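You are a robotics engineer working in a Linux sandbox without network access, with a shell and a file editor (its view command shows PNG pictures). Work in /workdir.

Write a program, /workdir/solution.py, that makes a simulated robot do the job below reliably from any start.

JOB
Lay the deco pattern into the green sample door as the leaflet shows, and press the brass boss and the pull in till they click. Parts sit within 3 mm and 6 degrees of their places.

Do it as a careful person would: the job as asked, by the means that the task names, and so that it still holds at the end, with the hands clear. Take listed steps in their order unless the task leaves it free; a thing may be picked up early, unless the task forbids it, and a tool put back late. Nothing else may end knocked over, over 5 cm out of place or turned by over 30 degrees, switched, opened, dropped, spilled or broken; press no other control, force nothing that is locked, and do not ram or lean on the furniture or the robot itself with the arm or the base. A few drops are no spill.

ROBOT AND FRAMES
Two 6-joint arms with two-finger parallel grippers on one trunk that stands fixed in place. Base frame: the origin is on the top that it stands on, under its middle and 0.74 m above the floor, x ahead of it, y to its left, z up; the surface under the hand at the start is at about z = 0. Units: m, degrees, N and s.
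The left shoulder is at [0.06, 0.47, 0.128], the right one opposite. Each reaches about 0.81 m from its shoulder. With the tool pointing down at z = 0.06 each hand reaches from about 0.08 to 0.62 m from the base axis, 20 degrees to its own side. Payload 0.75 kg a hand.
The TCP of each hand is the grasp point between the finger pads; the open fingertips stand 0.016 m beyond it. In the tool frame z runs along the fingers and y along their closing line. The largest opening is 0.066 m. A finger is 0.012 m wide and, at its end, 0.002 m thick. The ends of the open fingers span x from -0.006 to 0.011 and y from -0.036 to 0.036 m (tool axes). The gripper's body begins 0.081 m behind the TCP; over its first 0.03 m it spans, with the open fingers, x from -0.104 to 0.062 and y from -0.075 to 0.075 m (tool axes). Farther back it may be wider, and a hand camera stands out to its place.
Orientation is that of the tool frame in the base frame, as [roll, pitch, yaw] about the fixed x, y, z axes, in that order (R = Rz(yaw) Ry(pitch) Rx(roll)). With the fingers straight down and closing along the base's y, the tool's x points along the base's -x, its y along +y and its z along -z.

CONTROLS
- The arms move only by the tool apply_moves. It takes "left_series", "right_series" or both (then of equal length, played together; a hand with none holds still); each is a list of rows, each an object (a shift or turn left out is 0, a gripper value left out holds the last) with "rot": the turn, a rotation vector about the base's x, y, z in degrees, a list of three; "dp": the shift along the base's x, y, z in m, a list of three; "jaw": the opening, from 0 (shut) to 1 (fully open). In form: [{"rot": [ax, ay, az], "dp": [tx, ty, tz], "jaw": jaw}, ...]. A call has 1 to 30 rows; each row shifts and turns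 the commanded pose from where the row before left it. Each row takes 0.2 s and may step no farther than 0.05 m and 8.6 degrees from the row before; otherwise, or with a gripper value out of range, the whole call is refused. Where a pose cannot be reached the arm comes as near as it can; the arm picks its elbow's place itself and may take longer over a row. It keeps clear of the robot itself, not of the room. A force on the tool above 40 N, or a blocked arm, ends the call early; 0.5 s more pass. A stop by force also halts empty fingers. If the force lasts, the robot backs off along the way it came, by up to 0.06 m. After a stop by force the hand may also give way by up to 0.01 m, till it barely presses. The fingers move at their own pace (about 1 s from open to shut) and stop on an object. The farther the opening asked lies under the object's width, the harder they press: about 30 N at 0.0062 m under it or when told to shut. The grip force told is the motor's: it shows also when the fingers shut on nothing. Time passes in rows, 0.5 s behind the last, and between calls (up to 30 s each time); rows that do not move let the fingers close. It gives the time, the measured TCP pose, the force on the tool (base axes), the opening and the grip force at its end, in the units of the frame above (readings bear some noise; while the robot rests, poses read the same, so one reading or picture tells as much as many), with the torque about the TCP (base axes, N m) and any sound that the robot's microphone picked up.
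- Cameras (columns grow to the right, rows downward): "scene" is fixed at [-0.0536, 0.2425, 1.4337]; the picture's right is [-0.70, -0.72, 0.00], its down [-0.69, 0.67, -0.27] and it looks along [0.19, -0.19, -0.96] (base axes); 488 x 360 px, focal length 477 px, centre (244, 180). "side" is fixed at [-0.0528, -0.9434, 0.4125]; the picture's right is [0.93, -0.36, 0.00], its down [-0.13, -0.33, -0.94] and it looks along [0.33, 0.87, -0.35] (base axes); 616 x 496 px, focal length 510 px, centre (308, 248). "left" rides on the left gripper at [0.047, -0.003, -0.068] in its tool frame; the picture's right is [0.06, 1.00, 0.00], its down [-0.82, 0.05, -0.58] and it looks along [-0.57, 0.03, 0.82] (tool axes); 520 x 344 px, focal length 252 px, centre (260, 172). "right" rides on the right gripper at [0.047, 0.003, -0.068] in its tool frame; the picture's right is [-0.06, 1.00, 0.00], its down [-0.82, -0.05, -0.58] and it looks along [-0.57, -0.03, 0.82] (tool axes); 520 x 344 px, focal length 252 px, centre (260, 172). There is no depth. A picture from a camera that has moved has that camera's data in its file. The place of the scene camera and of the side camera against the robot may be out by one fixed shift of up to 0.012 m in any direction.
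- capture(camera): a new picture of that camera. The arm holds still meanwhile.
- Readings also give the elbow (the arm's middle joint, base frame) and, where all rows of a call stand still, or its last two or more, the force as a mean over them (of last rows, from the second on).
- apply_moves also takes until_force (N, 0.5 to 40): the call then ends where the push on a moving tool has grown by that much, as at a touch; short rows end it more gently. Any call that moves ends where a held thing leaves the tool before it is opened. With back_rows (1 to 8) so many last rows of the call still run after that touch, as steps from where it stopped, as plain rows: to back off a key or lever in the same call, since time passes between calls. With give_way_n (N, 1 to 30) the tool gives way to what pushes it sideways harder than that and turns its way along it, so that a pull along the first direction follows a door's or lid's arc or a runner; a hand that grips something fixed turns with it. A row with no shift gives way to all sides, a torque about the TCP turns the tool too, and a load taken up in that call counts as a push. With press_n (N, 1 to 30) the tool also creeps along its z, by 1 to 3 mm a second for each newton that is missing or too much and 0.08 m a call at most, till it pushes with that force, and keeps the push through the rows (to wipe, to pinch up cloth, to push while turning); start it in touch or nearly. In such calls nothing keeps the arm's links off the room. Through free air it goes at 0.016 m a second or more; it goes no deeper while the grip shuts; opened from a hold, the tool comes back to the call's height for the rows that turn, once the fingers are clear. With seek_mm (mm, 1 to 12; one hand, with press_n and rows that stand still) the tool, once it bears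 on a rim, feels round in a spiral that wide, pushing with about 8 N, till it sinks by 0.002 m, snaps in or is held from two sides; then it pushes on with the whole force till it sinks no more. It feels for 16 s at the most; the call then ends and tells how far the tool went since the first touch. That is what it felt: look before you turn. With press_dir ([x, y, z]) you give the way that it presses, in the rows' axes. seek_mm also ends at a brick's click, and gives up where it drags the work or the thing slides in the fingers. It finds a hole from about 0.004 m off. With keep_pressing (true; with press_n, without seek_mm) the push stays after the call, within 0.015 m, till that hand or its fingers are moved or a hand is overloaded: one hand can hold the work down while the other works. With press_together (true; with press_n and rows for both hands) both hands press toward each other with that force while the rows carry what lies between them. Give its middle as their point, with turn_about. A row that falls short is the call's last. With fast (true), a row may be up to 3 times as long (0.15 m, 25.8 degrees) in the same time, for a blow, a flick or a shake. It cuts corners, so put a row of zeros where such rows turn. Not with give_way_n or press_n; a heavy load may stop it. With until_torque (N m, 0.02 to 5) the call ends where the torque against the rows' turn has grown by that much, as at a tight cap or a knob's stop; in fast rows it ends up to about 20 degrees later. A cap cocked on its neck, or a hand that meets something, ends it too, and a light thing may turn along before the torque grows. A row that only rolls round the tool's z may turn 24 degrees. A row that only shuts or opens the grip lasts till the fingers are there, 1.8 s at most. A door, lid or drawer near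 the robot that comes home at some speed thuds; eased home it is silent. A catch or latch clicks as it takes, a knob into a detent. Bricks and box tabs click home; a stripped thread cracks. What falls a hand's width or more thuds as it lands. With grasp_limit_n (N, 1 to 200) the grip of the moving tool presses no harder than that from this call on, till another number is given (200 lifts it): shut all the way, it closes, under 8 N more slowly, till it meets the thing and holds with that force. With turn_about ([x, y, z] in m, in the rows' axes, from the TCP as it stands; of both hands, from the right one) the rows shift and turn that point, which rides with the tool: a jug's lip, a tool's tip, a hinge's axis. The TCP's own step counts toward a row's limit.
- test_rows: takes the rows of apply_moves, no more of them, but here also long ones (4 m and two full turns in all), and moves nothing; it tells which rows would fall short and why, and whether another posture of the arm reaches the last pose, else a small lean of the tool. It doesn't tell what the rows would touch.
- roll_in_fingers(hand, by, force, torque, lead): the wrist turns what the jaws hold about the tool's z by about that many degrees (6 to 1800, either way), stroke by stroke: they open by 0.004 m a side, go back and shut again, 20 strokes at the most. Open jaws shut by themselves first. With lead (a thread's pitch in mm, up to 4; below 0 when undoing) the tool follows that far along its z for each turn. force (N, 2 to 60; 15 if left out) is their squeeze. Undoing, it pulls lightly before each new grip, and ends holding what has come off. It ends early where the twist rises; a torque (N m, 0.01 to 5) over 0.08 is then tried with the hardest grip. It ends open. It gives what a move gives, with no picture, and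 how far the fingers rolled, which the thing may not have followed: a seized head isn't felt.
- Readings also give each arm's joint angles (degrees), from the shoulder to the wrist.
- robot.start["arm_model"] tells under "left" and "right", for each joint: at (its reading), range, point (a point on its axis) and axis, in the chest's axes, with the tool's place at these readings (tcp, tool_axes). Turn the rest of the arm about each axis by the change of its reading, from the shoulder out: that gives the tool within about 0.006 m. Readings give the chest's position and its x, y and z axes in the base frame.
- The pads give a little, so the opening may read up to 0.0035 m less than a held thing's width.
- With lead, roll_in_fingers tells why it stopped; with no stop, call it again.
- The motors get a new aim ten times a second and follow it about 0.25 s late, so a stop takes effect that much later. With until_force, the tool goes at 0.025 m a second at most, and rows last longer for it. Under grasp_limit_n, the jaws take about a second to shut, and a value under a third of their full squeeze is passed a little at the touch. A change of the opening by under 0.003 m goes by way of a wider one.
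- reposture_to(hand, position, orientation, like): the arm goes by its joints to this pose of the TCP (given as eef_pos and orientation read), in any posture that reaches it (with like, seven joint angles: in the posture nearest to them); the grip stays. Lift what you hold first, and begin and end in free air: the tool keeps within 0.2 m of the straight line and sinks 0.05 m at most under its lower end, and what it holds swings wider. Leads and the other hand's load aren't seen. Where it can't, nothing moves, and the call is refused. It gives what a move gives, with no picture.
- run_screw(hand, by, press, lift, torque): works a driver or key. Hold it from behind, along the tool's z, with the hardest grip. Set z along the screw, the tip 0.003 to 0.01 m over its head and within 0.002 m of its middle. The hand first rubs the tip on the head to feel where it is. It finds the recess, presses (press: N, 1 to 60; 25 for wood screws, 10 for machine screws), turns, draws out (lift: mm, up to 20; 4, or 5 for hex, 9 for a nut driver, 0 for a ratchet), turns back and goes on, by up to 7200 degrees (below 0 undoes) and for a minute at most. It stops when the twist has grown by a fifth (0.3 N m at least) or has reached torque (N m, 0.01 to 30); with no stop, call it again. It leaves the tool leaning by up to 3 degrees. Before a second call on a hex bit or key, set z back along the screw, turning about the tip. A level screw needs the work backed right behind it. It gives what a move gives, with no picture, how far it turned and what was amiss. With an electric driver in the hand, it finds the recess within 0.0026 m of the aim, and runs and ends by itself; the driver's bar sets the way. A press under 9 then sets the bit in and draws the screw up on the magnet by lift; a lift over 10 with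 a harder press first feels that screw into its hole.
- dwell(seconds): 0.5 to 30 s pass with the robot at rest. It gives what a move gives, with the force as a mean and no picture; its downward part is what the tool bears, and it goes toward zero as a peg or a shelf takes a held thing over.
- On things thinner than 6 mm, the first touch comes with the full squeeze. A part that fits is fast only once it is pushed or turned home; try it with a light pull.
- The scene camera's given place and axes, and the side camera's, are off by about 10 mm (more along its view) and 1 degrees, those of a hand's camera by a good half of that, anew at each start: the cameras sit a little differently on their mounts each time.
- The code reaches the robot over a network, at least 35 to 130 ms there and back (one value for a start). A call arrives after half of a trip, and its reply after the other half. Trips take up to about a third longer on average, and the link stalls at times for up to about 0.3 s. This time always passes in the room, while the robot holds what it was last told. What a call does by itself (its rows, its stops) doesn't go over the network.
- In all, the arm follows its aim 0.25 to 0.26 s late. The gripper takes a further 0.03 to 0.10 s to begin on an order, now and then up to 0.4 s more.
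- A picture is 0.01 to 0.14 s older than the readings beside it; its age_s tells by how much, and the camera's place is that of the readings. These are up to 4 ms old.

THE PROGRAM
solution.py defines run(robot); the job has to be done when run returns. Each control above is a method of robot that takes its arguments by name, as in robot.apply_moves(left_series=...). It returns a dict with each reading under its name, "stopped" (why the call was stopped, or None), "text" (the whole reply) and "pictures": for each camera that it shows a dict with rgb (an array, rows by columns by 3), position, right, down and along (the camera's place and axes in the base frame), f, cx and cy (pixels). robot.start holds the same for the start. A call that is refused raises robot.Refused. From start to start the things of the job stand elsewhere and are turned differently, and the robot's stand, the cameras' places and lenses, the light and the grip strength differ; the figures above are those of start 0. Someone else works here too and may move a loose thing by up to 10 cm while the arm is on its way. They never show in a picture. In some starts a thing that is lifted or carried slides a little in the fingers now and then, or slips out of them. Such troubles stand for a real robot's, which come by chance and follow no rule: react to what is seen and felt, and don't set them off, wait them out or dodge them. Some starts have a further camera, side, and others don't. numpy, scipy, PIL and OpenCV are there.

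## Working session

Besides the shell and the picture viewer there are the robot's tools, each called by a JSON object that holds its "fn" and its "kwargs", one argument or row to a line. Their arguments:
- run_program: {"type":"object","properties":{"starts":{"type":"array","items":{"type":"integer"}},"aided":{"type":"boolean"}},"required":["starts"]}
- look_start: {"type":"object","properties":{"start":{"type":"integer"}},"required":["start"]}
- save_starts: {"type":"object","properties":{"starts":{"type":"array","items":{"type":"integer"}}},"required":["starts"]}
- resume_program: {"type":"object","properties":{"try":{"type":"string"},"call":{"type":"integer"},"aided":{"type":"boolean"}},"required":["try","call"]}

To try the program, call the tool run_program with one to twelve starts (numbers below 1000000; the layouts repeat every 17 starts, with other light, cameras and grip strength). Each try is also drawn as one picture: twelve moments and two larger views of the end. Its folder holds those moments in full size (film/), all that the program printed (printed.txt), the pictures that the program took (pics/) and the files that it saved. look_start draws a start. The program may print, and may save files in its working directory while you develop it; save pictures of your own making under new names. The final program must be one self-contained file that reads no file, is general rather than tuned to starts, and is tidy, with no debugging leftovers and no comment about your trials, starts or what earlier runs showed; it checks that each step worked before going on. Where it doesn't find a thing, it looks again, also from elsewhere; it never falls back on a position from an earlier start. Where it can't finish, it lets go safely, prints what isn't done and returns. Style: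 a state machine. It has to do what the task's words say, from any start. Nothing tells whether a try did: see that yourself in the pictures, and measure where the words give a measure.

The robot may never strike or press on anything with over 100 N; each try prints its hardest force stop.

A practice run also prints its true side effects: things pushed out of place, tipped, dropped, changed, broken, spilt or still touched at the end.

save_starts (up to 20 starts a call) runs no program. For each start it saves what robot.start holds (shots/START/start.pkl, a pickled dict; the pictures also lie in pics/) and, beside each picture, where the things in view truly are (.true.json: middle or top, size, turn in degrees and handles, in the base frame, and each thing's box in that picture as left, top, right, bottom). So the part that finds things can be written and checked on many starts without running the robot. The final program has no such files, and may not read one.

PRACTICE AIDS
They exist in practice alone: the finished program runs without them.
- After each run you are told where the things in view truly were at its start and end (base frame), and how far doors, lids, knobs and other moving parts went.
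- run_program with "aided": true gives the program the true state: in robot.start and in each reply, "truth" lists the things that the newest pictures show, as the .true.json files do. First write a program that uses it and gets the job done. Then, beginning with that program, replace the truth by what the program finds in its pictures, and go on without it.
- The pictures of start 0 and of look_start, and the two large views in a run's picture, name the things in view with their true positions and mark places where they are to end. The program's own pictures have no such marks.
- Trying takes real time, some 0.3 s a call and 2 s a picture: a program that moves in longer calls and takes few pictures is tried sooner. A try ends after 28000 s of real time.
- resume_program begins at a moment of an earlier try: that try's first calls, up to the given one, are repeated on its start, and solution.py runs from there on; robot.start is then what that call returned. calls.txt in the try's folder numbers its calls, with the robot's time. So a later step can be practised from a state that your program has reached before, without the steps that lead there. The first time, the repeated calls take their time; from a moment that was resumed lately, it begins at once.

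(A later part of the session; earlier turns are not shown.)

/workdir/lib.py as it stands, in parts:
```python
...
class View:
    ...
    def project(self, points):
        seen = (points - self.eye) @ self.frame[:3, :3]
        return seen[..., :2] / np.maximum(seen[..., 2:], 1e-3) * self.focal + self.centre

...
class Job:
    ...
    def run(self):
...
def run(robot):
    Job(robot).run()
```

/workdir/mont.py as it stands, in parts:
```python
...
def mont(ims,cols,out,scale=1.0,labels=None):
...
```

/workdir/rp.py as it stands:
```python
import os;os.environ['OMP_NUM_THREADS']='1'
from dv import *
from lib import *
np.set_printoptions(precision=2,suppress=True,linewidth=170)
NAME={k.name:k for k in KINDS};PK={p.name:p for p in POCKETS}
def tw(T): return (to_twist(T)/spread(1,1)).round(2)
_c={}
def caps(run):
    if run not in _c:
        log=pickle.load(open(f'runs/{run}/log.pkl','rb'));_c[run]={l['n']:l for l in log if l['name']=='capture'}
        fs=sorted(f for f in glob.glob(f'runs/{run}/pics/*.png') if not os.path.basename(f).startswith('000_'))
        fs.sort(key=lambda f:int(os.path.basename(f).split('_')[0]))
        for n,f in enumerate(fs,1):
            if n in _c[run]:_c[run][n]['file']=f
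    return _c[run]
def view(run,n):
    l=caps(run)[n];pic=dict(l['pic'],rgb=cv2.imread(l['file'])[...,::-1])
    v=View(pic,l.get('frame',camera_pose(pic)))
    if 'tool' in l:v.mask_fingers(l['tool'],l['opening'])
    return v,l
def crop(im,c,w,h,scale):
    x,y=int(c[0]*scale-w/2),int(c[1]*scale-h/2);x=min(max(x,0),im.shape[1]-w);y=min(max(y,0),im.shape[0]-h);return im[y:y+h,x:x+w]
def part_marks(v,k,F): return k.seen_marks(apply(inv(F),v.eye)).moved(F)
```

{"fn": "run_program", "kwargs": {
  "starts": [12,13,14,15],
  "aided": true
}}

```text
start 12: the program ran to its end; ended at 1497 s after 661 calls; force stops 0; side effects: none; picture: runs/012_start12/film.png
truly, at the start (base frame, m): gold half ring middle [0.475, 0.29, 0.009], turned -11.0 degrees; gold half ring middle [0.227, -0.458, 0.009], turned 5.0 degrees; long teal arc middle [0.162, -0.229, 0.009], turned 141.0 degrees; long teal arc middle [0.33, 0.369, 0.009], turned 103.0 degrees; long cream arc middle [0.065, 0.213, 0.009], turned -83.0 degrees; long cream arc middle [0.475, -0.23, 0.009], turned -78.0 degrees; short green arc middle [0.5, 0.03, 0.009], turned -3.0 degrees; short green arc middle [0.155, 0.307, 0.009], turned 171.0 degrees; short green arc middle [0.376, -0.226, 0.009], turned 13.0 degrees; short green arc middle [0.253, -0.367, 0.009], turned -63.0 degrees; orange diamond middle [0.611, 0.299, 0.009], turned 76.0 degrees; orange diamond middle [0.403, -0.32, 0.009], turned 90.0 degrees; round brass boss middle [0.279, 0.234, 0.011], turned 6.0 degrees; brass tab pull middle [0.513, -0.063, 0.015], turned 77.0 degrees; sample door middle [0.3, 0.01, 0.012], turned -90.0 degrees; leaflet middle [0.682, -0.033, 0.133], turned -92.0 degrees
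truly, at the end (base frame, m): gold half ring middle [0.299, 0.04, 0.025], turned 1.0 degrees; gold half ring middle [0.3, -0.021, 0.025], turned -180.0 degrees; long teal arc middle [0.162, -0.229, 0.009], turned 141.0 degrees; long teal arc middle [0.33, 0.369, 0.009], turned 103.0 degrees; long cream arc middle [0.065, 0.213, 0.009], turned -83.0 degrees; long cream arc middle [0.475, -0.23, 0.009], turned -78.0 degrees; short green arc middle [0.5, 0.03, 0.009], turned -3.0 degrees; short green arc middle [0.381, 0.137, 0.025], turned 135.0 degrees; short green arc middle [0.381, -0.117, 0.025], turned 45.0 degrees; short green arc middle [0.253, -0.367, 0.009], turned -63.0 degrees; orange diamond middle [0.3, -0.126, 0.025], turned -90.0 degrees; orange diamond middle [0.3, 0.145, 0.025], turned 90.0 degrees; round brass boss middle [0.3, 0.01, 0.027], turned -9.0 degrees; brass tab pull middle [0.513, -0.063, 0.015], turned 77.0 degrees; right-hand model door middle [0.374, -0.94, 0.042], turned -90.0 degrees
Not done: long teal arc (far), long teal arc (near), long cream arc (left), long cream arc (right), short green arc (near left), short green arc (near right), brass tab pull (far edge)

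start 13: the program ran to its end; ended at 1673 s after 823 calls; force stops 15, the hardest at 44 N; side effects: none; picture: runs/012_start13/film.png
truly, at the start (base frame, m): gold half ring middle [0.254, 0.273, 0.009], turned -81.0 degrees; gold half ring middle [0.422, -0.317, 0.009], turned -85.0 degrees; long teal arc middle [0.072, -0.265, 0.009], turned 135.0 degrees; long teal arc middle [0.44, 0.311, 0.009], turned 90.0 degrees; long cream arc middle [0.607, 0.291, 0.009], turned 123.0 degrees; long cream arc middle [0.525, -0.324, 0.009], turned 142.0 degrees; short green arc middle [0.496, 0.15, 0.009], turned 69.0 degrees; short green arc middle [0.02, 0.126, 0.009], turned -172.0 degrees; short green arc middle [0.508, -0.027, 0.009], turned -171.0 degrees; short green arc middle [0.24, -0.327, 0.009], turned -25.0 degrees; orange diamond middle [0.349, 0.325, 0.009], turned -17.0 degrees; orange diamond middle [0.227, -0.408, 0.009], turned 124.0 degrees; round brass boss middle [0.258, 0.373, 0.011], turned 44.0 degrees; brass tab pull middle [0.33, -0.52, 0.015], turned -66.0 degrees; sample door middle [0.3, 0.01, 0.012], turned -90.0 degrees; leaflet middle [0.698, -0.04, 0.133], turned -95.0 degrees
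truly, at the end (base frame, m): gold half ring middle [0.254, 0.273, 0.009], turned -81.0 degrees; gold half ring middle [0.422, -0.317, 0.009], turned -85.0 degrees; long teal arc middle [0.375, 0.008, 0.025], turned -90.0 degrees; long teal arc middle [0.225, 0.008, 0.025], turned 90.0 degrees; long cream arc middle [0.607, 0.291, 0.009], turned 123.0 degrees; long cream arc middle [0.525, -0.324, 0.009], turned 142.0 degrees; short green arc middle [0.344, 0.103, 0.03], turned -12.0 degrees; short green arc middle [0.382, 0.134, 0.025], turned 134.0 degrees; short green arc middle [0.382, -0.12, 0.025], turned 45.0 degrees; short green arc middle [0.246, -0.226, 0.016], turned -39.0 degrees; orange diamond middle [0.349, 0.325, 0.009], turned -17.0 degrees; orange diamond middle [0.227, -0.408, 0.009], turned 124.0 degrees; round brass boss middle [0.258, 0.373, 0.011], turned 44.0 degrees; brass tab pull middle [0.336, -0.265, 0.005], turned -73.0 degrees; right-hand model door middle [0.374, -0.94, 0.042], turned -90.0 degrees
Not done: round brass boss (middle), gold half ring (left), gold half ring (right), long cream arc (left), long cream arc (right), short green arc (near left), short green arc (near right), orange diamond (left), orange diamond (right), brass tab pull (far edge)

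start 14: the program ran to its end; ended at 1800 s after 867 calls; force stops 0; side effects: none; picture: runs/012_start14/film.png
truly, at the start (base frame, m): gold half ring middle [0.538, 0.397, 0.009], turned 93.0 degrees; gold half ring middle [0.537, -0.436, 0.009], turned 79.0 degrees; long teal arc middle [0.261, -0.41, 0.009], turned -75.0 degrees; long teal arc middle [0.258, 0.42, 0.009], turned -165.0 degrees; long cream arc middle [0.353, 0.311, 0.009], turned 86.0 degrees; long cream arc middle [0.375, -0.434, 0.009], turned -14.0 degrees; short green arc middle [0.239, 0.197, 0.009], turned 141.0 degrees; short green arc middle [0.524, 0.267, 0.009], turned 24.0 degrees; short green arc middle [0.509, -0.058, 0.009], turned 170.0 degrees; short green arc middle [0.392, -0.53, 0.009], turned 95.0 degrees; orange diamond middle [0.505, 0.074, 0.009], turned 119.0 degrees; orange diamond middle [0.497, -0.231, 0.009], turned -119.0 degrees; round brass boss middle [0.423, 0.19, 0.011], turned -89.0 degrees; brass tab pull middle [0.463, -0.34, 0.015], turned -84.0 degrees; sample door middle [0.3, -0.09, 0.012], turned -90.0 degrees; leaflet middle [0.697, -0.146, 0.133], turned -90.0 degrees
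truly, at the end (base frame, m): gold half ring middle [0.538, 0.397, 0.009], turned 93.0 degrees; gold half ring middle [0.537, -0.436, 0.009], turned 79.0 degrees; long teal arc middle [0.26, -0.411, 0.009], turned -75.0 degrees; long teal arc middle [0.258, 0.42, 0.009], turned -165.0 degrees; long cream arc middle [0.3, -0.015, 0.025], turned 0.0 degrees; long cream arc middle [0.3, -0.166, 0.025], turned 180.0 degrees; short green arc middle [0.239, 0.198, 0.009], turned 143.0 degrees; short green arc middle [0.524, 0.267, 0.009], turned 24.0 degrees; short green arc middle [0.509, -0.058, 0.009], turned 170.0 degrees; short green arc middle [0.392, -0.53, 0.009], turned 95.0 degrees; orange diamond middle [0.299, -0.225, 0.025], turned 90.0 degrees; orange diamond middle [0.3, 0.045, 0.025], turned -90.0 degrees; round brass boss middle [0.3, -0.09, 0.027], turned 11.0 degrees; brass tab pull middle [0.413, -0.142, 0.031], turned 90.0 degrees
Not done: gold half ring (left), gold half ring (right), long teal arc (far), long teal arc (near), short green arc (far left), short green arc (far right), short green arc (near left), short green arc (near right)

start 15: the program ran to its end; ended at 2198 s after 1118 calls; force stops 19, the hardest at 48 N; side effects: none; picture: runs/012_start15/film.png
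truly, at the start (base frame, m): gold half ring middle [0.518, 0.046, 0.009], turned -65.0 degrees; gold half ring middle [0.418, -0.45, 0.009], turned -76.0 degrees; long teal arc middle [0.14, -0.259, 0.009], turned -9.0 degrees; long teal arc middle [0.536, 0.341, 0.009], turned 68.0 degrees; long cream arc middle [0.349, 0.312, 0.009], turned -55.0 degrees; long cream arc middle [0.34, -0.317, 0.009], turned 89.0 degrees; short green arc middle [0.162, 0.274, 0.009], turned 48.0 degrees; short green arc middle [0.395, 0.441, 0.009], turned 131.0 degrees; short green arc middle [0.519, -0.395, 0.009], turned 119.0 degrees; short green arc middle [0.318, -0.495, 0.009], turned 127.0 degrees; orange diamond middle [0.221, 0.448, 0.009], turned 12.0 degrees; orange diamond middle [0.244, -0.409, 0.009], turned 111.0 degrees; round brass boss middle [0.304, 0.218, 0.011], turned -91.0 degrees; brass tab pull middle [0.443, -0.286, 0.015], turned 99.0 degrees; right-hand model door middle [0.374, -0.94, 0.042], turned -90.0 degrees; left-hand model door middle [0.454, -0.975, 0.042], turned -90.0 degrees
truly, at the end (base frame, m): gold half ring middle [0.304, -0.022, 0.025], turned -179.0 degrees; gold half ring middle [0.324, 0.005, 0.043], turned -25.0 degrees; long teal arc middle [0.378, 0.009, 0.025], turned -90.0 degrees; long teal arc middle [0.228, 0.009, 0.025], turned 90.0 degrees; long cream arc middle [0.349, 0.312, 0.009], turned -55.0 degrees; long cream arc middle [0.332, -0.32, 0.009], turned 78.0 degrees; short green arc middle [0.162, 0.274, 0.009], turned 48.0 degrees; short green arc middle [0.395, 0.441, 0.009], turned 131.0 degrees; short green arc middle [0.519, -0.395, 0.009], turned 119.0 degrees; short green arc middle [0.318, -0.495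, 0.009], turned 127.0 degrees; orange diamond middle [0.221, 0.448, 0.009], turned 12.0 degrees; orange diamond middle [0.244, -0.409, 0.009], turned 111.0 degrees; round brass boss middle [0.335, 0.032, 0.031], turned -70.0 degrees; brass tab pull middle [0.443, -0.286, 0.015], turned 99.0 degrees
Not done: round brass boss (middle), gold half ring (left), long cream arc (left), long cream arc (right), short green arc (far left), short green arc (far right), short green arc (near left), short green arc (near right), orange diamond (left), orange diamond (right), brass tab pull (far edge)
```

```bash
cd /workdir; cat > summ2.py <<'E'
import sys,re,glob
for d in sorted(sum([glob.glob(f'runs/{a}*') for a in sys.argv[1:]],[])):
    L=open(d+'/notes.txt').read().split('\n');print('#####',d,[l for l in L if l.startswith('[')][-1])
    o='';call=0
    for l in L:
        l=re.sub(r'\s+',' ',l).replace('array','')
        if l.startswith('['):call=l.split()[2]
        if l.startswith('====='):
            print(o);w=l.split();o=f"@{call} {w[1][0]} {l.split('->')[1].split(' (')[0].split()[-2]} c{w[w.index('cost')+1]} {l.split(' at ')[1].split(' lean')[0].replace(' ','').replace(chr(39),'')} {'TURN' if 'TURN' in l else 'RELAY' if 'RELAY' in l else ''}: "
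        elif ' rel ' in l:
            top=float(l.split('top ')[1].split()[0]);o+='L' if top<6.5 else '.'
        elif 'wiggled' in l:o+='W'
        elif 'loose q' in l:o+='q'+l.split('loose q ')[1][2:4]+' '
        elif l.startswith(' shut'):o+='S'+l.split()[1][0]+l.split()[2]+' '
        elif 'heard' in l:o+='<'+l.split('heard: ')[1].split("'")[0][:8]+'>'
        elif 'DROPPED' in l:o+='DROP '
        elif 'offered' in l:o+='OFFER('+l.split('apart ')[1].split(' held')[0]+') '
        elif l.endswith('is in.'):o+=' IN'
        elif l.endswith('in yet.'):o+=' NOTIN'
        elif l.startswith('>> Trouble') and 'practice' not in l:o+=f' |{call}:'+l[12:].replace('stopped in row','r').replace(' hand)',')')[:44]+'| '
        elif l.startswith('[') and l.split(']')[0][1:] in('survey','put_back','set_down','take'):o+=l.split(']')[0]+f'@{call}]'
        elif 'out of reach' in l:o+='!'
        elif l.startswith(' ?'):o+='?'
        elif 'TRUTH' in l:o+=' '+l.replace(' ','').replace("'",'').replace('0.','.')[:170]
        elif 'Error' in l:o+=l
    print(o)
E
python summ2.py 012_start12 012_start14
```

```text
##### runs/012_start12 [finish] call 659 t=1490 cpu=633
[survey@51]
@125 l half c1.3 (482,287,9,tilt0,0.39) : q82 q79 q80 q83 ST17.5 <thud>DROP  p45TRUTH[([.363,.122,.03],0)]KNOWN[(238,-456,9,tilt0,.52),(367,122,37,tilt2,.55)]
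@150 l half c1.3 (367,122,37,tilt2,0.55) : q81 q82 q87 q81 q87 q83 q85 q84 ST17.5 DROP  p55TRUTH[([.509,.152,.022],90)]KNOWN[(238,-456,9,tilt0,.52),(299,46,27,tilt176,.35)]
@185 r half c1.9 (238,-456,9,tilt0,0.52) : q77 q74 q74 q79 ST17.4 ...L IN
@210 l half c14.3 (516,151,24,tilt90,0.2) TURN: q78 q79 q86 q84 q77 q84 q86 q77 ??????! p73TRUTH[([.509,.152,.022],90)]KNOWN[(300,45,36,tilt161,.55)]
@246 l half c14.4 (516,151,23,tilt89,0.23) TURN: q74 q73 q62 q62 ST16.3 OFFER(94 gap 2.9) [take@260]q38 q64 OFFER(90 gap 2.8) [take@273]q68 q64 q79 q77 q78 q74 ST17.5 [set_down@294]
@299 l half c1.7 (88,-113,9,tilt0,5.0) : q78 q74 q77 q81 ST17.5 ...L IN
@326 r orange c1.2 (412,-316,8,tilt0,0.18) : q83 q83 q82 q77 ST26.4 DROP  p99TRUTH[([.37,-.173,.016],86)]KNOWN[(621,298,8,tilt0,.24),(380,-171,13,tilt94,.22)]
@353 l orange c1.7 (621,298,8,tilt0,0.24) : q86 q87 q81 q82 ST26.4 DROP  p105TRUTH[([.322,.272,.009],180)]KNOWN[(328,272,8,tilt178,.24),(380,-171,13,tilt94,.22)]
@380 l orange cinf (380,-171,13,tilt94,0.22) TURN:  p108TRUTH[([.37,-.173,.016],86)]KNOWN[(328,272,8,tilt178,.24),(303,-128,29,tilt176,.23)]
@391 l orange c12.2 (328,272,8,tilt178,0.24) TURN: q90 q58 q92 q91 ST26.3 OFFER(138 gap 11.9) [take@407]q81 q82 q83 q81 ST26.4 [set_down@422]
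@427 r orange c1.2 (100,-80,8,tilt0,5.0) : q79 q73 q76 q73 ST26.4 .....L IN
@455 r green c1.2 (384,-224,9,tilt0,0.29) : q74 q66 q73 q77 ST19.4 DROP  p132TRUTH[([.334,-.264,.009],0)]KNOWN[(262,-366,9,tilt0,.36),(508,27,9,tilt0,.32),(162,308,8,tilt0,.38),(341,-263,9,tilt0,.3)]
@480 r orange c7.3 (381,-199,8,tilt0,0.19) : q82 q84 q83 q79 ST26.4 ...L.L IN
@507 r green c1.3 (341,-263,9,tilt0,0.3) : q76 q72 q71 q75 ST19.2 DROP  p148TRUTH[([.318,-.235,.009],0),([.253,-.367,.009],0)]KNOWN[(262,-366,9,tilt0,.36),(508,27,9,tilt0,.32),(162,308,8,tilt0,.38),(326,-234,9,tilt0,.29)]
@533 r green c1.3 (326,-234,9,tilt0,0.29) : q73 q66 q73 q74 ST19.2 .....L IN
@560 l green c1.3 (162,308,8,tilt0,0.38) : q77 q75 q79 q80 ST19.4 ...L IN
@585 l brass c1.4 (287,234,13,tilt0,0.15) : q78 q79 q77 q72 ST31.6 DROP  p172TRUTH[([.294,.117,.038],28)]KNOWN[(302,120,30,tilt157,.1)]
@610 l brass c12.2 (302,120,30,tilt157,0.1) TURN: q90 q85 
@614 r brass c1.7 (301,116,38,tilt24,5.0) : q77 q85 q78 q75 ST31.7 ....L<snap>WL IN IN
##### runs/012_start14 [finish] call 865 t=1794 cpu=724
[survey@51]
@125 r orange c1.2 (497,-228,8,tilt0,0.17) : q89 q88 q89 q89 ST26.4 DROP  p45TRUTH[([.303,-.399,.014],90)]KNOWN[(305,-398,8,tilt90,.23),(292,-224,29,tilt174,.22)]
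@152 l orange c2.0 (503,75,8,tilt0,0.12) : q77 q80 q72 q75 ST26.4 DROP  p51TRUTH[([.386,-.065,.029],20)]KNOWN[(305,-398,8,tilt90,.23),(293,47,27,tilt176,.23)]
@179 r orange c2.9 (385,-64,30,tilt19,0.14) : q92 q93 q84 q84 ST26.4 ...L IN
@204 r orange c12.2 (305,-398,8,tilt90,0.23) TURN: q84 q82 q85 q74 ST15.8 OFFER(99 gap 8.2) [take@218]q74 q79 q77 q72 ST26.7 [set_down@233]
@238 l orange c1.3 (460,120,8,tilt0,5.0) : q77 q76 q74 q72 ST26.4 ....L IN
@264 r cream c2.0 (376,-435,9,tilt0,0.68) : q82 q80 q82 q80 ST20.8 DROP  p82TRUTH[([.404,-.32,.019],90)]KNOWN[(404,-319,21,tilt90,.42),(353,312,9,tilt0,.22)]
@291 l cream c2.1 (353,312,9,tilt0,0.22) : q78 q85 q13  p87TRUTH[([.398,.353,.009],0)]KNOWN[(398,351,9,tilt0,.4),(404,-319,21,tilt90,.42)]
@309 l cream c2.0 (398,351,9,tilt0,0.4) : q71 q75 q78 q74 ST20.8 DROP  p93TRUTH[([.216,.174,.009],180)]KNOWN[(214,174,12,tilt173,.53),(404,-319,21,tilt90,.42)]
@334 r cream c10.2 (404,-319,21,tilt90,0.42) TURN: q92 q94 
@340 r cream c10.3 (400,-316,34,tilt90,5.0) TURN: q90 q90 q88 q80 q90 q79 ST16.2 OFFER(89 gap 8.3) [take@359]q77 q69 q72 q73 ST21.1 [set_down@374]
@379 r cream c1.3 (92,-160,9,tilt0,5.0) : q78 q79 q83 q80 ST20.8 ...L IN
@406 l cream c14.0 (214,174,12,tilt173,0.53) TURN: q75 q47 q68 q62 ST20.8 OFFER(129 gap 17.3) [take@422]q78 q82 q79 q82 ST21.5 [set_down@437]
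@442 r cream c1.5 (96,-247,9,tilt0,5.0) : q84 q79 q81 q78 ST20.8 ....L IN
@468 l brass c2.8 (423,190,13,tilt0,0.07) : q67 q77 q64 q66 ST31.4 DROP  p135TRUTH[([.342,.101,.016],90)]KNOWN[(343,96,15,tilt94,.11)]
@496 l brass c19.3 (343,96,15,tilt94,0.11) TURN: q83 q51 q74 q77 SF53.5  p141TRUTH[([.332,.093,.016],124)]KNOWN[(333,91,13,tilt146,.09)]
@517 l brass c12.3 (333,91,13,tilt146,0.09) TURN: q80 q51 q79 q74  |521:r 1 (left): the held thing left the tool; th| 
@526 l brass c12.1 (328,96,20,tilt146,5.0) TURN: q68 q47 q71 q70 q71 q70 ST31.7 OFFER(133 gap 12.0) [take@546]q63 q80 q60 q57 SF53.5 OFFER(133 gap 11.9) [take@563]q62 q69 q60 q52 OFFER(133 gap 10.8) [take@578]q55 q72 q42 OFFER(135 gap 11.5) [take@591]q54 q63 OFFER(135 gap 12.4) [take@601]q52 q66 OFFER(135 gap 12.4) [take@611]q57 q64 q47 OFFER(134 gap 12.7) [take@624]q61 q68 q55 q51 OFFER(134 gap 12.6) [take@639]q54 q68 [put_back@645][set_down@647]
@652 l brass c12.7 (340,120,11,tilt147,5.0) TURN: q65 q44 q64 q55  p180TRUTH[([.345,.13,.011],180)]KNOWN[(345,129,7,tilt175,.06)]
@671 l brass c12.7 (346,129,5,tilt178,0.09) TURN: q79 q43 q81 q69 ST31.4 OFFER(136 gap 14.1) [take@685]q79 q84 q76 q80 q77 q78 ST31.4 [set_down@705]
@710 r brass c1.2 (420,-320,13,tilt0,5.0) : q74 q80 q73 q80 ST31.7 ...<snap>L IN
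@734 r tab c0.4 (465,-340,14,tilt0,0.2) : q84 q76 q86 q83 ST3.6 DROP  p204TRUTH[([.425,-.314,.005],100)]KNOWN[(421,-134,14,tilt0,.09)]
@759 r tab c9.8 (427,-310,5,tilt105,0.12) TURN: q71 q40 q65 q74 ST33.0 OFFER(99 gap 7.4) [take@773]q82 q71 q78 q75 q76 q73 q75 q78 OFFER(99 gap 9.3) [take@798]q76 q64 q69 q74 q72 q80 q67 q81 ST3.3 [set_down@823]
@828 r tab c0.3 (140,-80,14,tilt0,5.0) : q89 q78 q86 q85 ST3.6 ...<snap>L IN
```

```bash
cd /workdir && python summ2.py 012_start13 012_start15 | cut -c1-420
```

```text
##### runs/012_start13 [finish] call 821 t=1667 cpu=642
[survey@52]
@126 l green c1.3 (500,149,9,tilt0,0.11) : q83 q83 q84 q83 ST19.4 DROP  p45TRUTH[([.349,.147,.03],180),([.508,-.027,.009],0)]KNOWN[(245,-327,9,tilt0,.4),(25,125,9,tilt0,.29),(355,147,32,tilt174,.42),(314,173,38,tilt97,.29)]
@151 r green c1.3 (245,-327,9,tilt0,0.4) : q78 q77 q78 q79 ST19.4 DROP  p51TRUTH[([.246,-.226,.016],90)]KNOWN[(25,125,9,tilt0,.29),(355,147,32,tilt174,.42),(510,-28,9,tilt0,.21),(252,-225,13,tilt91,.39)]
@178 l green c1.6 (25,125,9,tilt0,0.29) : q79 q77 q80 q80 ST19.4 ...... |192:r 10 (left): the force on the tool passed it| .... |211:r 9 (left): the force on the tool passed its| .... |226:r 9 (left): the force on the tool passed its| [put_back@235][set_down@238]
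@243 l green c2.2 (100,120,9,tilt1,5.0) : q80 q79 q79 q74 ST19.7 ..... |256:r 9 (left): the force on the tool passed its| .... |273:r 9 (left): the force on the tool passed its| ..... |288:r 8 (left): the force on the tool passed its| [put_back@299][set_down@302]
@307 l green c1.3 (100,120,9,tilt0,5.0) : q83 q78 q81 q81 ST19.4 ...... |320:r 9 (left): the force on the tool passed its| ..... |339:r 9 (left): the force on the tool passed its| .... |356:r 9 (left): the force on the tool passed its| [put_back@365][set_down@368]
@373 l green c1.4 (100,120,9,tilt0,5.0) : q81 q78 q80 q82 ST19.4 ....... |386:r 9 (left): the force on the tool passed its| ..... |407:r 10 (left): the force on the tool passed it| .... |424:r 9 (left): the force on the tool passed its| [put_back@433][set_down@436]
@441 l green c2.1 (100,120,9,tilt0,5.0) : q83 q78 q78 q79 ST19.4 ..... |454:r 9 (left): the force on the tool passed its| ......... |471:r 10 (left): the force on the tool passed it| ..... |496:r 8 (left): the force on the tool passed its| [put_back@507][set_down@510]
@515 r green c4.4 (510,-28,9,tilt0,0.21) : q84 q76 q78 q81 q80 q82 ST19.7 .....L IN
@552 l green c1.7 (100,120,9,tilt0,5.0) : q83 q77 q83 q80 ST19.4 ...LWL IN
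@580 r tab c0.9 (335,-521,14,tilt0,0.12) : q87 q72 q86 q79 ST4.8 DROP  p186TRUTH[([.336,-.265,.005],100)]KNOWN[(269,-64,23,tilt119,.08)]
@607 l tab c6.7 (247,206,14,tilt0,0.03) : q30 q32  p190TRUTH[]KNOWN[(302,147,28,tilt110,.03)]
@622 r teal c1.3 (76,-266,9,tilt0,0.55) : q89 q83 q85 q86 ST20.9 DROP  p196TRUTH[([.167,-.19,.009],0)]KNOWN[(171,-190,9,tilt0,.55),(445,311,9,tilt0,.53)]
@649 r tab c1.0 (335,-267,14,tilt0,0.08) : q53 q57  p200TRUTH[([.336,-.265,.005],100)]KNOWN[(235,-137,35,tilt13,.07)]
@662 r teal c1.3 (171,-190,9,tilt0,0.55) : q87 q81 q89 q86 ST20.9 DROP  p206TRUTH[([.097,-.142,.009],180)]KNOWN[(445,311,9,tilt0,.53),(102,-143,9,tilt176,.57)]
@687 r tab c1.0 (335,-266,14,tilt0,0.05) : q44 q49  p210TRUTH[([.336,-.265,.005],100)]KNOWN[(235,-135,33,tilt8,.06)]
@700 r tab c0.9 (300,-672,14,tilt0,0.01) : q53 q58  p214TRUTH[]KNOWN[(386,-680,16,tilt94,.06)]
@713 l teal c1.3 (445,311,9,tilt0,0.53) : q89 q83 q88 q83 ST20.9 .....L IN
@742 r teal c12.9 (102,-142,9,tilt179,0.58) TURN: q83 q45 q87 q83 ST21.1 OFFER(133 gap 14.7) [take@759]q82 q75 q77 q77 ST21.4 [set_down@774]
@779 l teal c1.8 (533,204,9,tilt0,5.0) : q90 q87 q87 q86 q85 q86 q84 q87 ST21.1 ...L IN
##### runs/012_start15 [finish] call 1116 t=2174 cpu=703
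[survey@51]
@125 r teal c1.3 (138,-255,9,tilt0,0.62) : q89 q84 q84 q85 ST20.9 <thud>DROP  p45TRUTH[([.203,-.128,.03],0)]KNOWN[(200,-124,31,tilt2,.24),(534,343,9,tilt0,.39)]
@152 r teal c1.4 (201,-127,34,tilt3,0.45) : q88 q82 q88 q85 ST20.9 DROP  p51TRUTH[([.197,-.02,.03],0)]KNOWN[(193,-17,34,tilt0,.47),(195,-15,28,tilt1,.58)]
@177 l teal c1.5 (193,-17,34,tilt0,0.47) : q86 q82 q85 q83 ST21.0 ...L IN
@202 l teal c1.6 (534,343,9,tilt0,0.39) : q88 q81 q88 q87 q89 q85 q87 q85  p69TRUTH[([.536,.341,.009],0)]KNOWN[(534,342,9,tilt0,.5)]
@230 l teal c2.6 (534,342,9,tilt0,0.5) : q90 q84 q91 q89 ST21.1 ...L IN
@253 l brass c1.3 (303,220,13,tilt0,0.11) : q75 q78 q71 q75 ST31.5 DROP  p83TRUTH[([.312,.046,.031],20)]KNOWN[(253,-11,39,tilt89,.08)]
@278 r half c1.4 (415,-447,9,tilt0,0.48) : q83 q86 q80 q83 ST17.6 DROP  p89TRUTH[([.388,-.375,.009],0)]KNOWN[(386,-372,9,tilt0,.56),(515,48,9,tilt0,.41)]
@305 l half c2.5 (515,48,9,tilt0,0.41) : q80 q74 q77 q77 ST17.7 DROP  p95TRUTH[([.328,.056,.03],0)]KNOWN[(386,-372,9,tilt0,.56),(292,-11,27,tilt175,.43)]
@332 l half c2.8 (326,57,26,tilt1,0.54) : q85 q83 q83 q83 ST17.7 ....... |344:r 13 (left): the force on the tool passed it| .... |365:r 8 (left): the force on the tool passed its| .... |380:r 9 (left): the force on the tool passed its| [put_back@389][set_down@392]
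@397 l half c3.1 (500,40,9,tilt1,5.0) : q87 q83 q83 q84 q84 q84 q84 q85 ??????! p126TRUTH[([.5,.039,.009],0)]KNOWN[(386,-372,9,tilt0,.56),(498,39,9,tilt0,.44)]
@432 l half c2.8 (498,39,9,tilt0,0.44) : q82 q75 q82 q83 ST17.7 ....L IN
@457 r half c5.3 (386,-372,9,tilt0,0.56) : q84 q81 q83 q83 ST17.6 ....... |472:r 11 (right): the force on the tool passed i| ... |493:r 9 (right): the force on the tool passed it| ....... |506:r 11 (right): the force on the tool passed i| [put_back@521][set_down@524]
@529 r half c2.6 (420,-400,9,tilt1,5.0) : q81 q76 q83 q82 ST17.8 ........... |542:r 11 (right): the force on the tool passed i| .....! |571:r 10 (right): the force on the tool passed i| ...... |588:r 15 (right): the force on the tool passed i| [put_back@601][set_down@604]
@609 r half c4.7 (420,-400,9,tilt0,5.0) : q83 q85 q81 q83 ST17.6 ..............!... |622:r 13 (right): the force on the tool passed i| ??????!.... |668:r 4 (right): the force on the tool passed it| ..... |683:r 4 (right): the force on the tool passed it| [put_back@694][set_down@697]
@702 r half c2.6 (420,-400,9,tilt0,5.0) : q82 q77 q83 q80 ST17.8 ..........!.. |715:r 13 (right): the force on the tool passed i| .. |746:r 16 (right): the force on the tool passed i| ........!......!..... |757:r 3 (right): the force on the tool passed it| [put_back@796][set_down@799]
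@804 r half c2.5 (420,-400,9,tilt0,5.0) : q83 q76 q83 q80 q83 q81 q81 q81 ST17.7 ............. |827:r 3 (right): the force on the tool passed it| ..... |860:the door isn't where it was| .......!W. |878:r 2 (right): the force on the tool passed it| [put_back@895][set_down@899]!!
@904 r half c4.8 (420,-400,9,tilt0,5.0) : q84 q81 
@908 r half c4.1 (405,-402,9,tilt0,5.0) : q83 q85 q85 q86 q84 q86 q83 q84 ST17.7 .............. |930:r 4 (right): the force on the tool passed it| ...................... |965:r 4 (right): the force on the tool passed it| .............W.....!.....................!.....[put_back@1103] |1103:r 6 (right): the held thing left the tool; t|  p387TRUTH[([.304,-.022,.025],0),([.324,.005,.043],28)]KNOWN[(298,34,40,tilt102,.26)
```

```bash
cd /workdir && cat > t36.py <<'E'
from t34 import *
ims=[];labs=[]
for run,ns,c in(('012_start13',(184,185,186,197),(.336,-.265,.005)),('012_start15',(81,82,83,96),(.312,.046,.031)),('012_start14',(133,136,150,154),None)):
    for n in ns:
        v,l=view(run,n);cc=c or [t['centre'] for t in l['r']['truth'] if 'boss' in t['name']][0]
        im=cv2.resize(v.image[...,::-1].astype(np.uint8),None,fx=2,fy=2,interpolation=cv2.INTER_CUBIC)
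        ims.append(crop(im,v.project(np.array(cc)+[.004,0,0]),300,240,2));labs.append(f'{run[-2:]} {n} {l["state"]}')
mont(ims,4,'v/a.png',1,labs)
E
python t36.py
```

```text
(no output)
```

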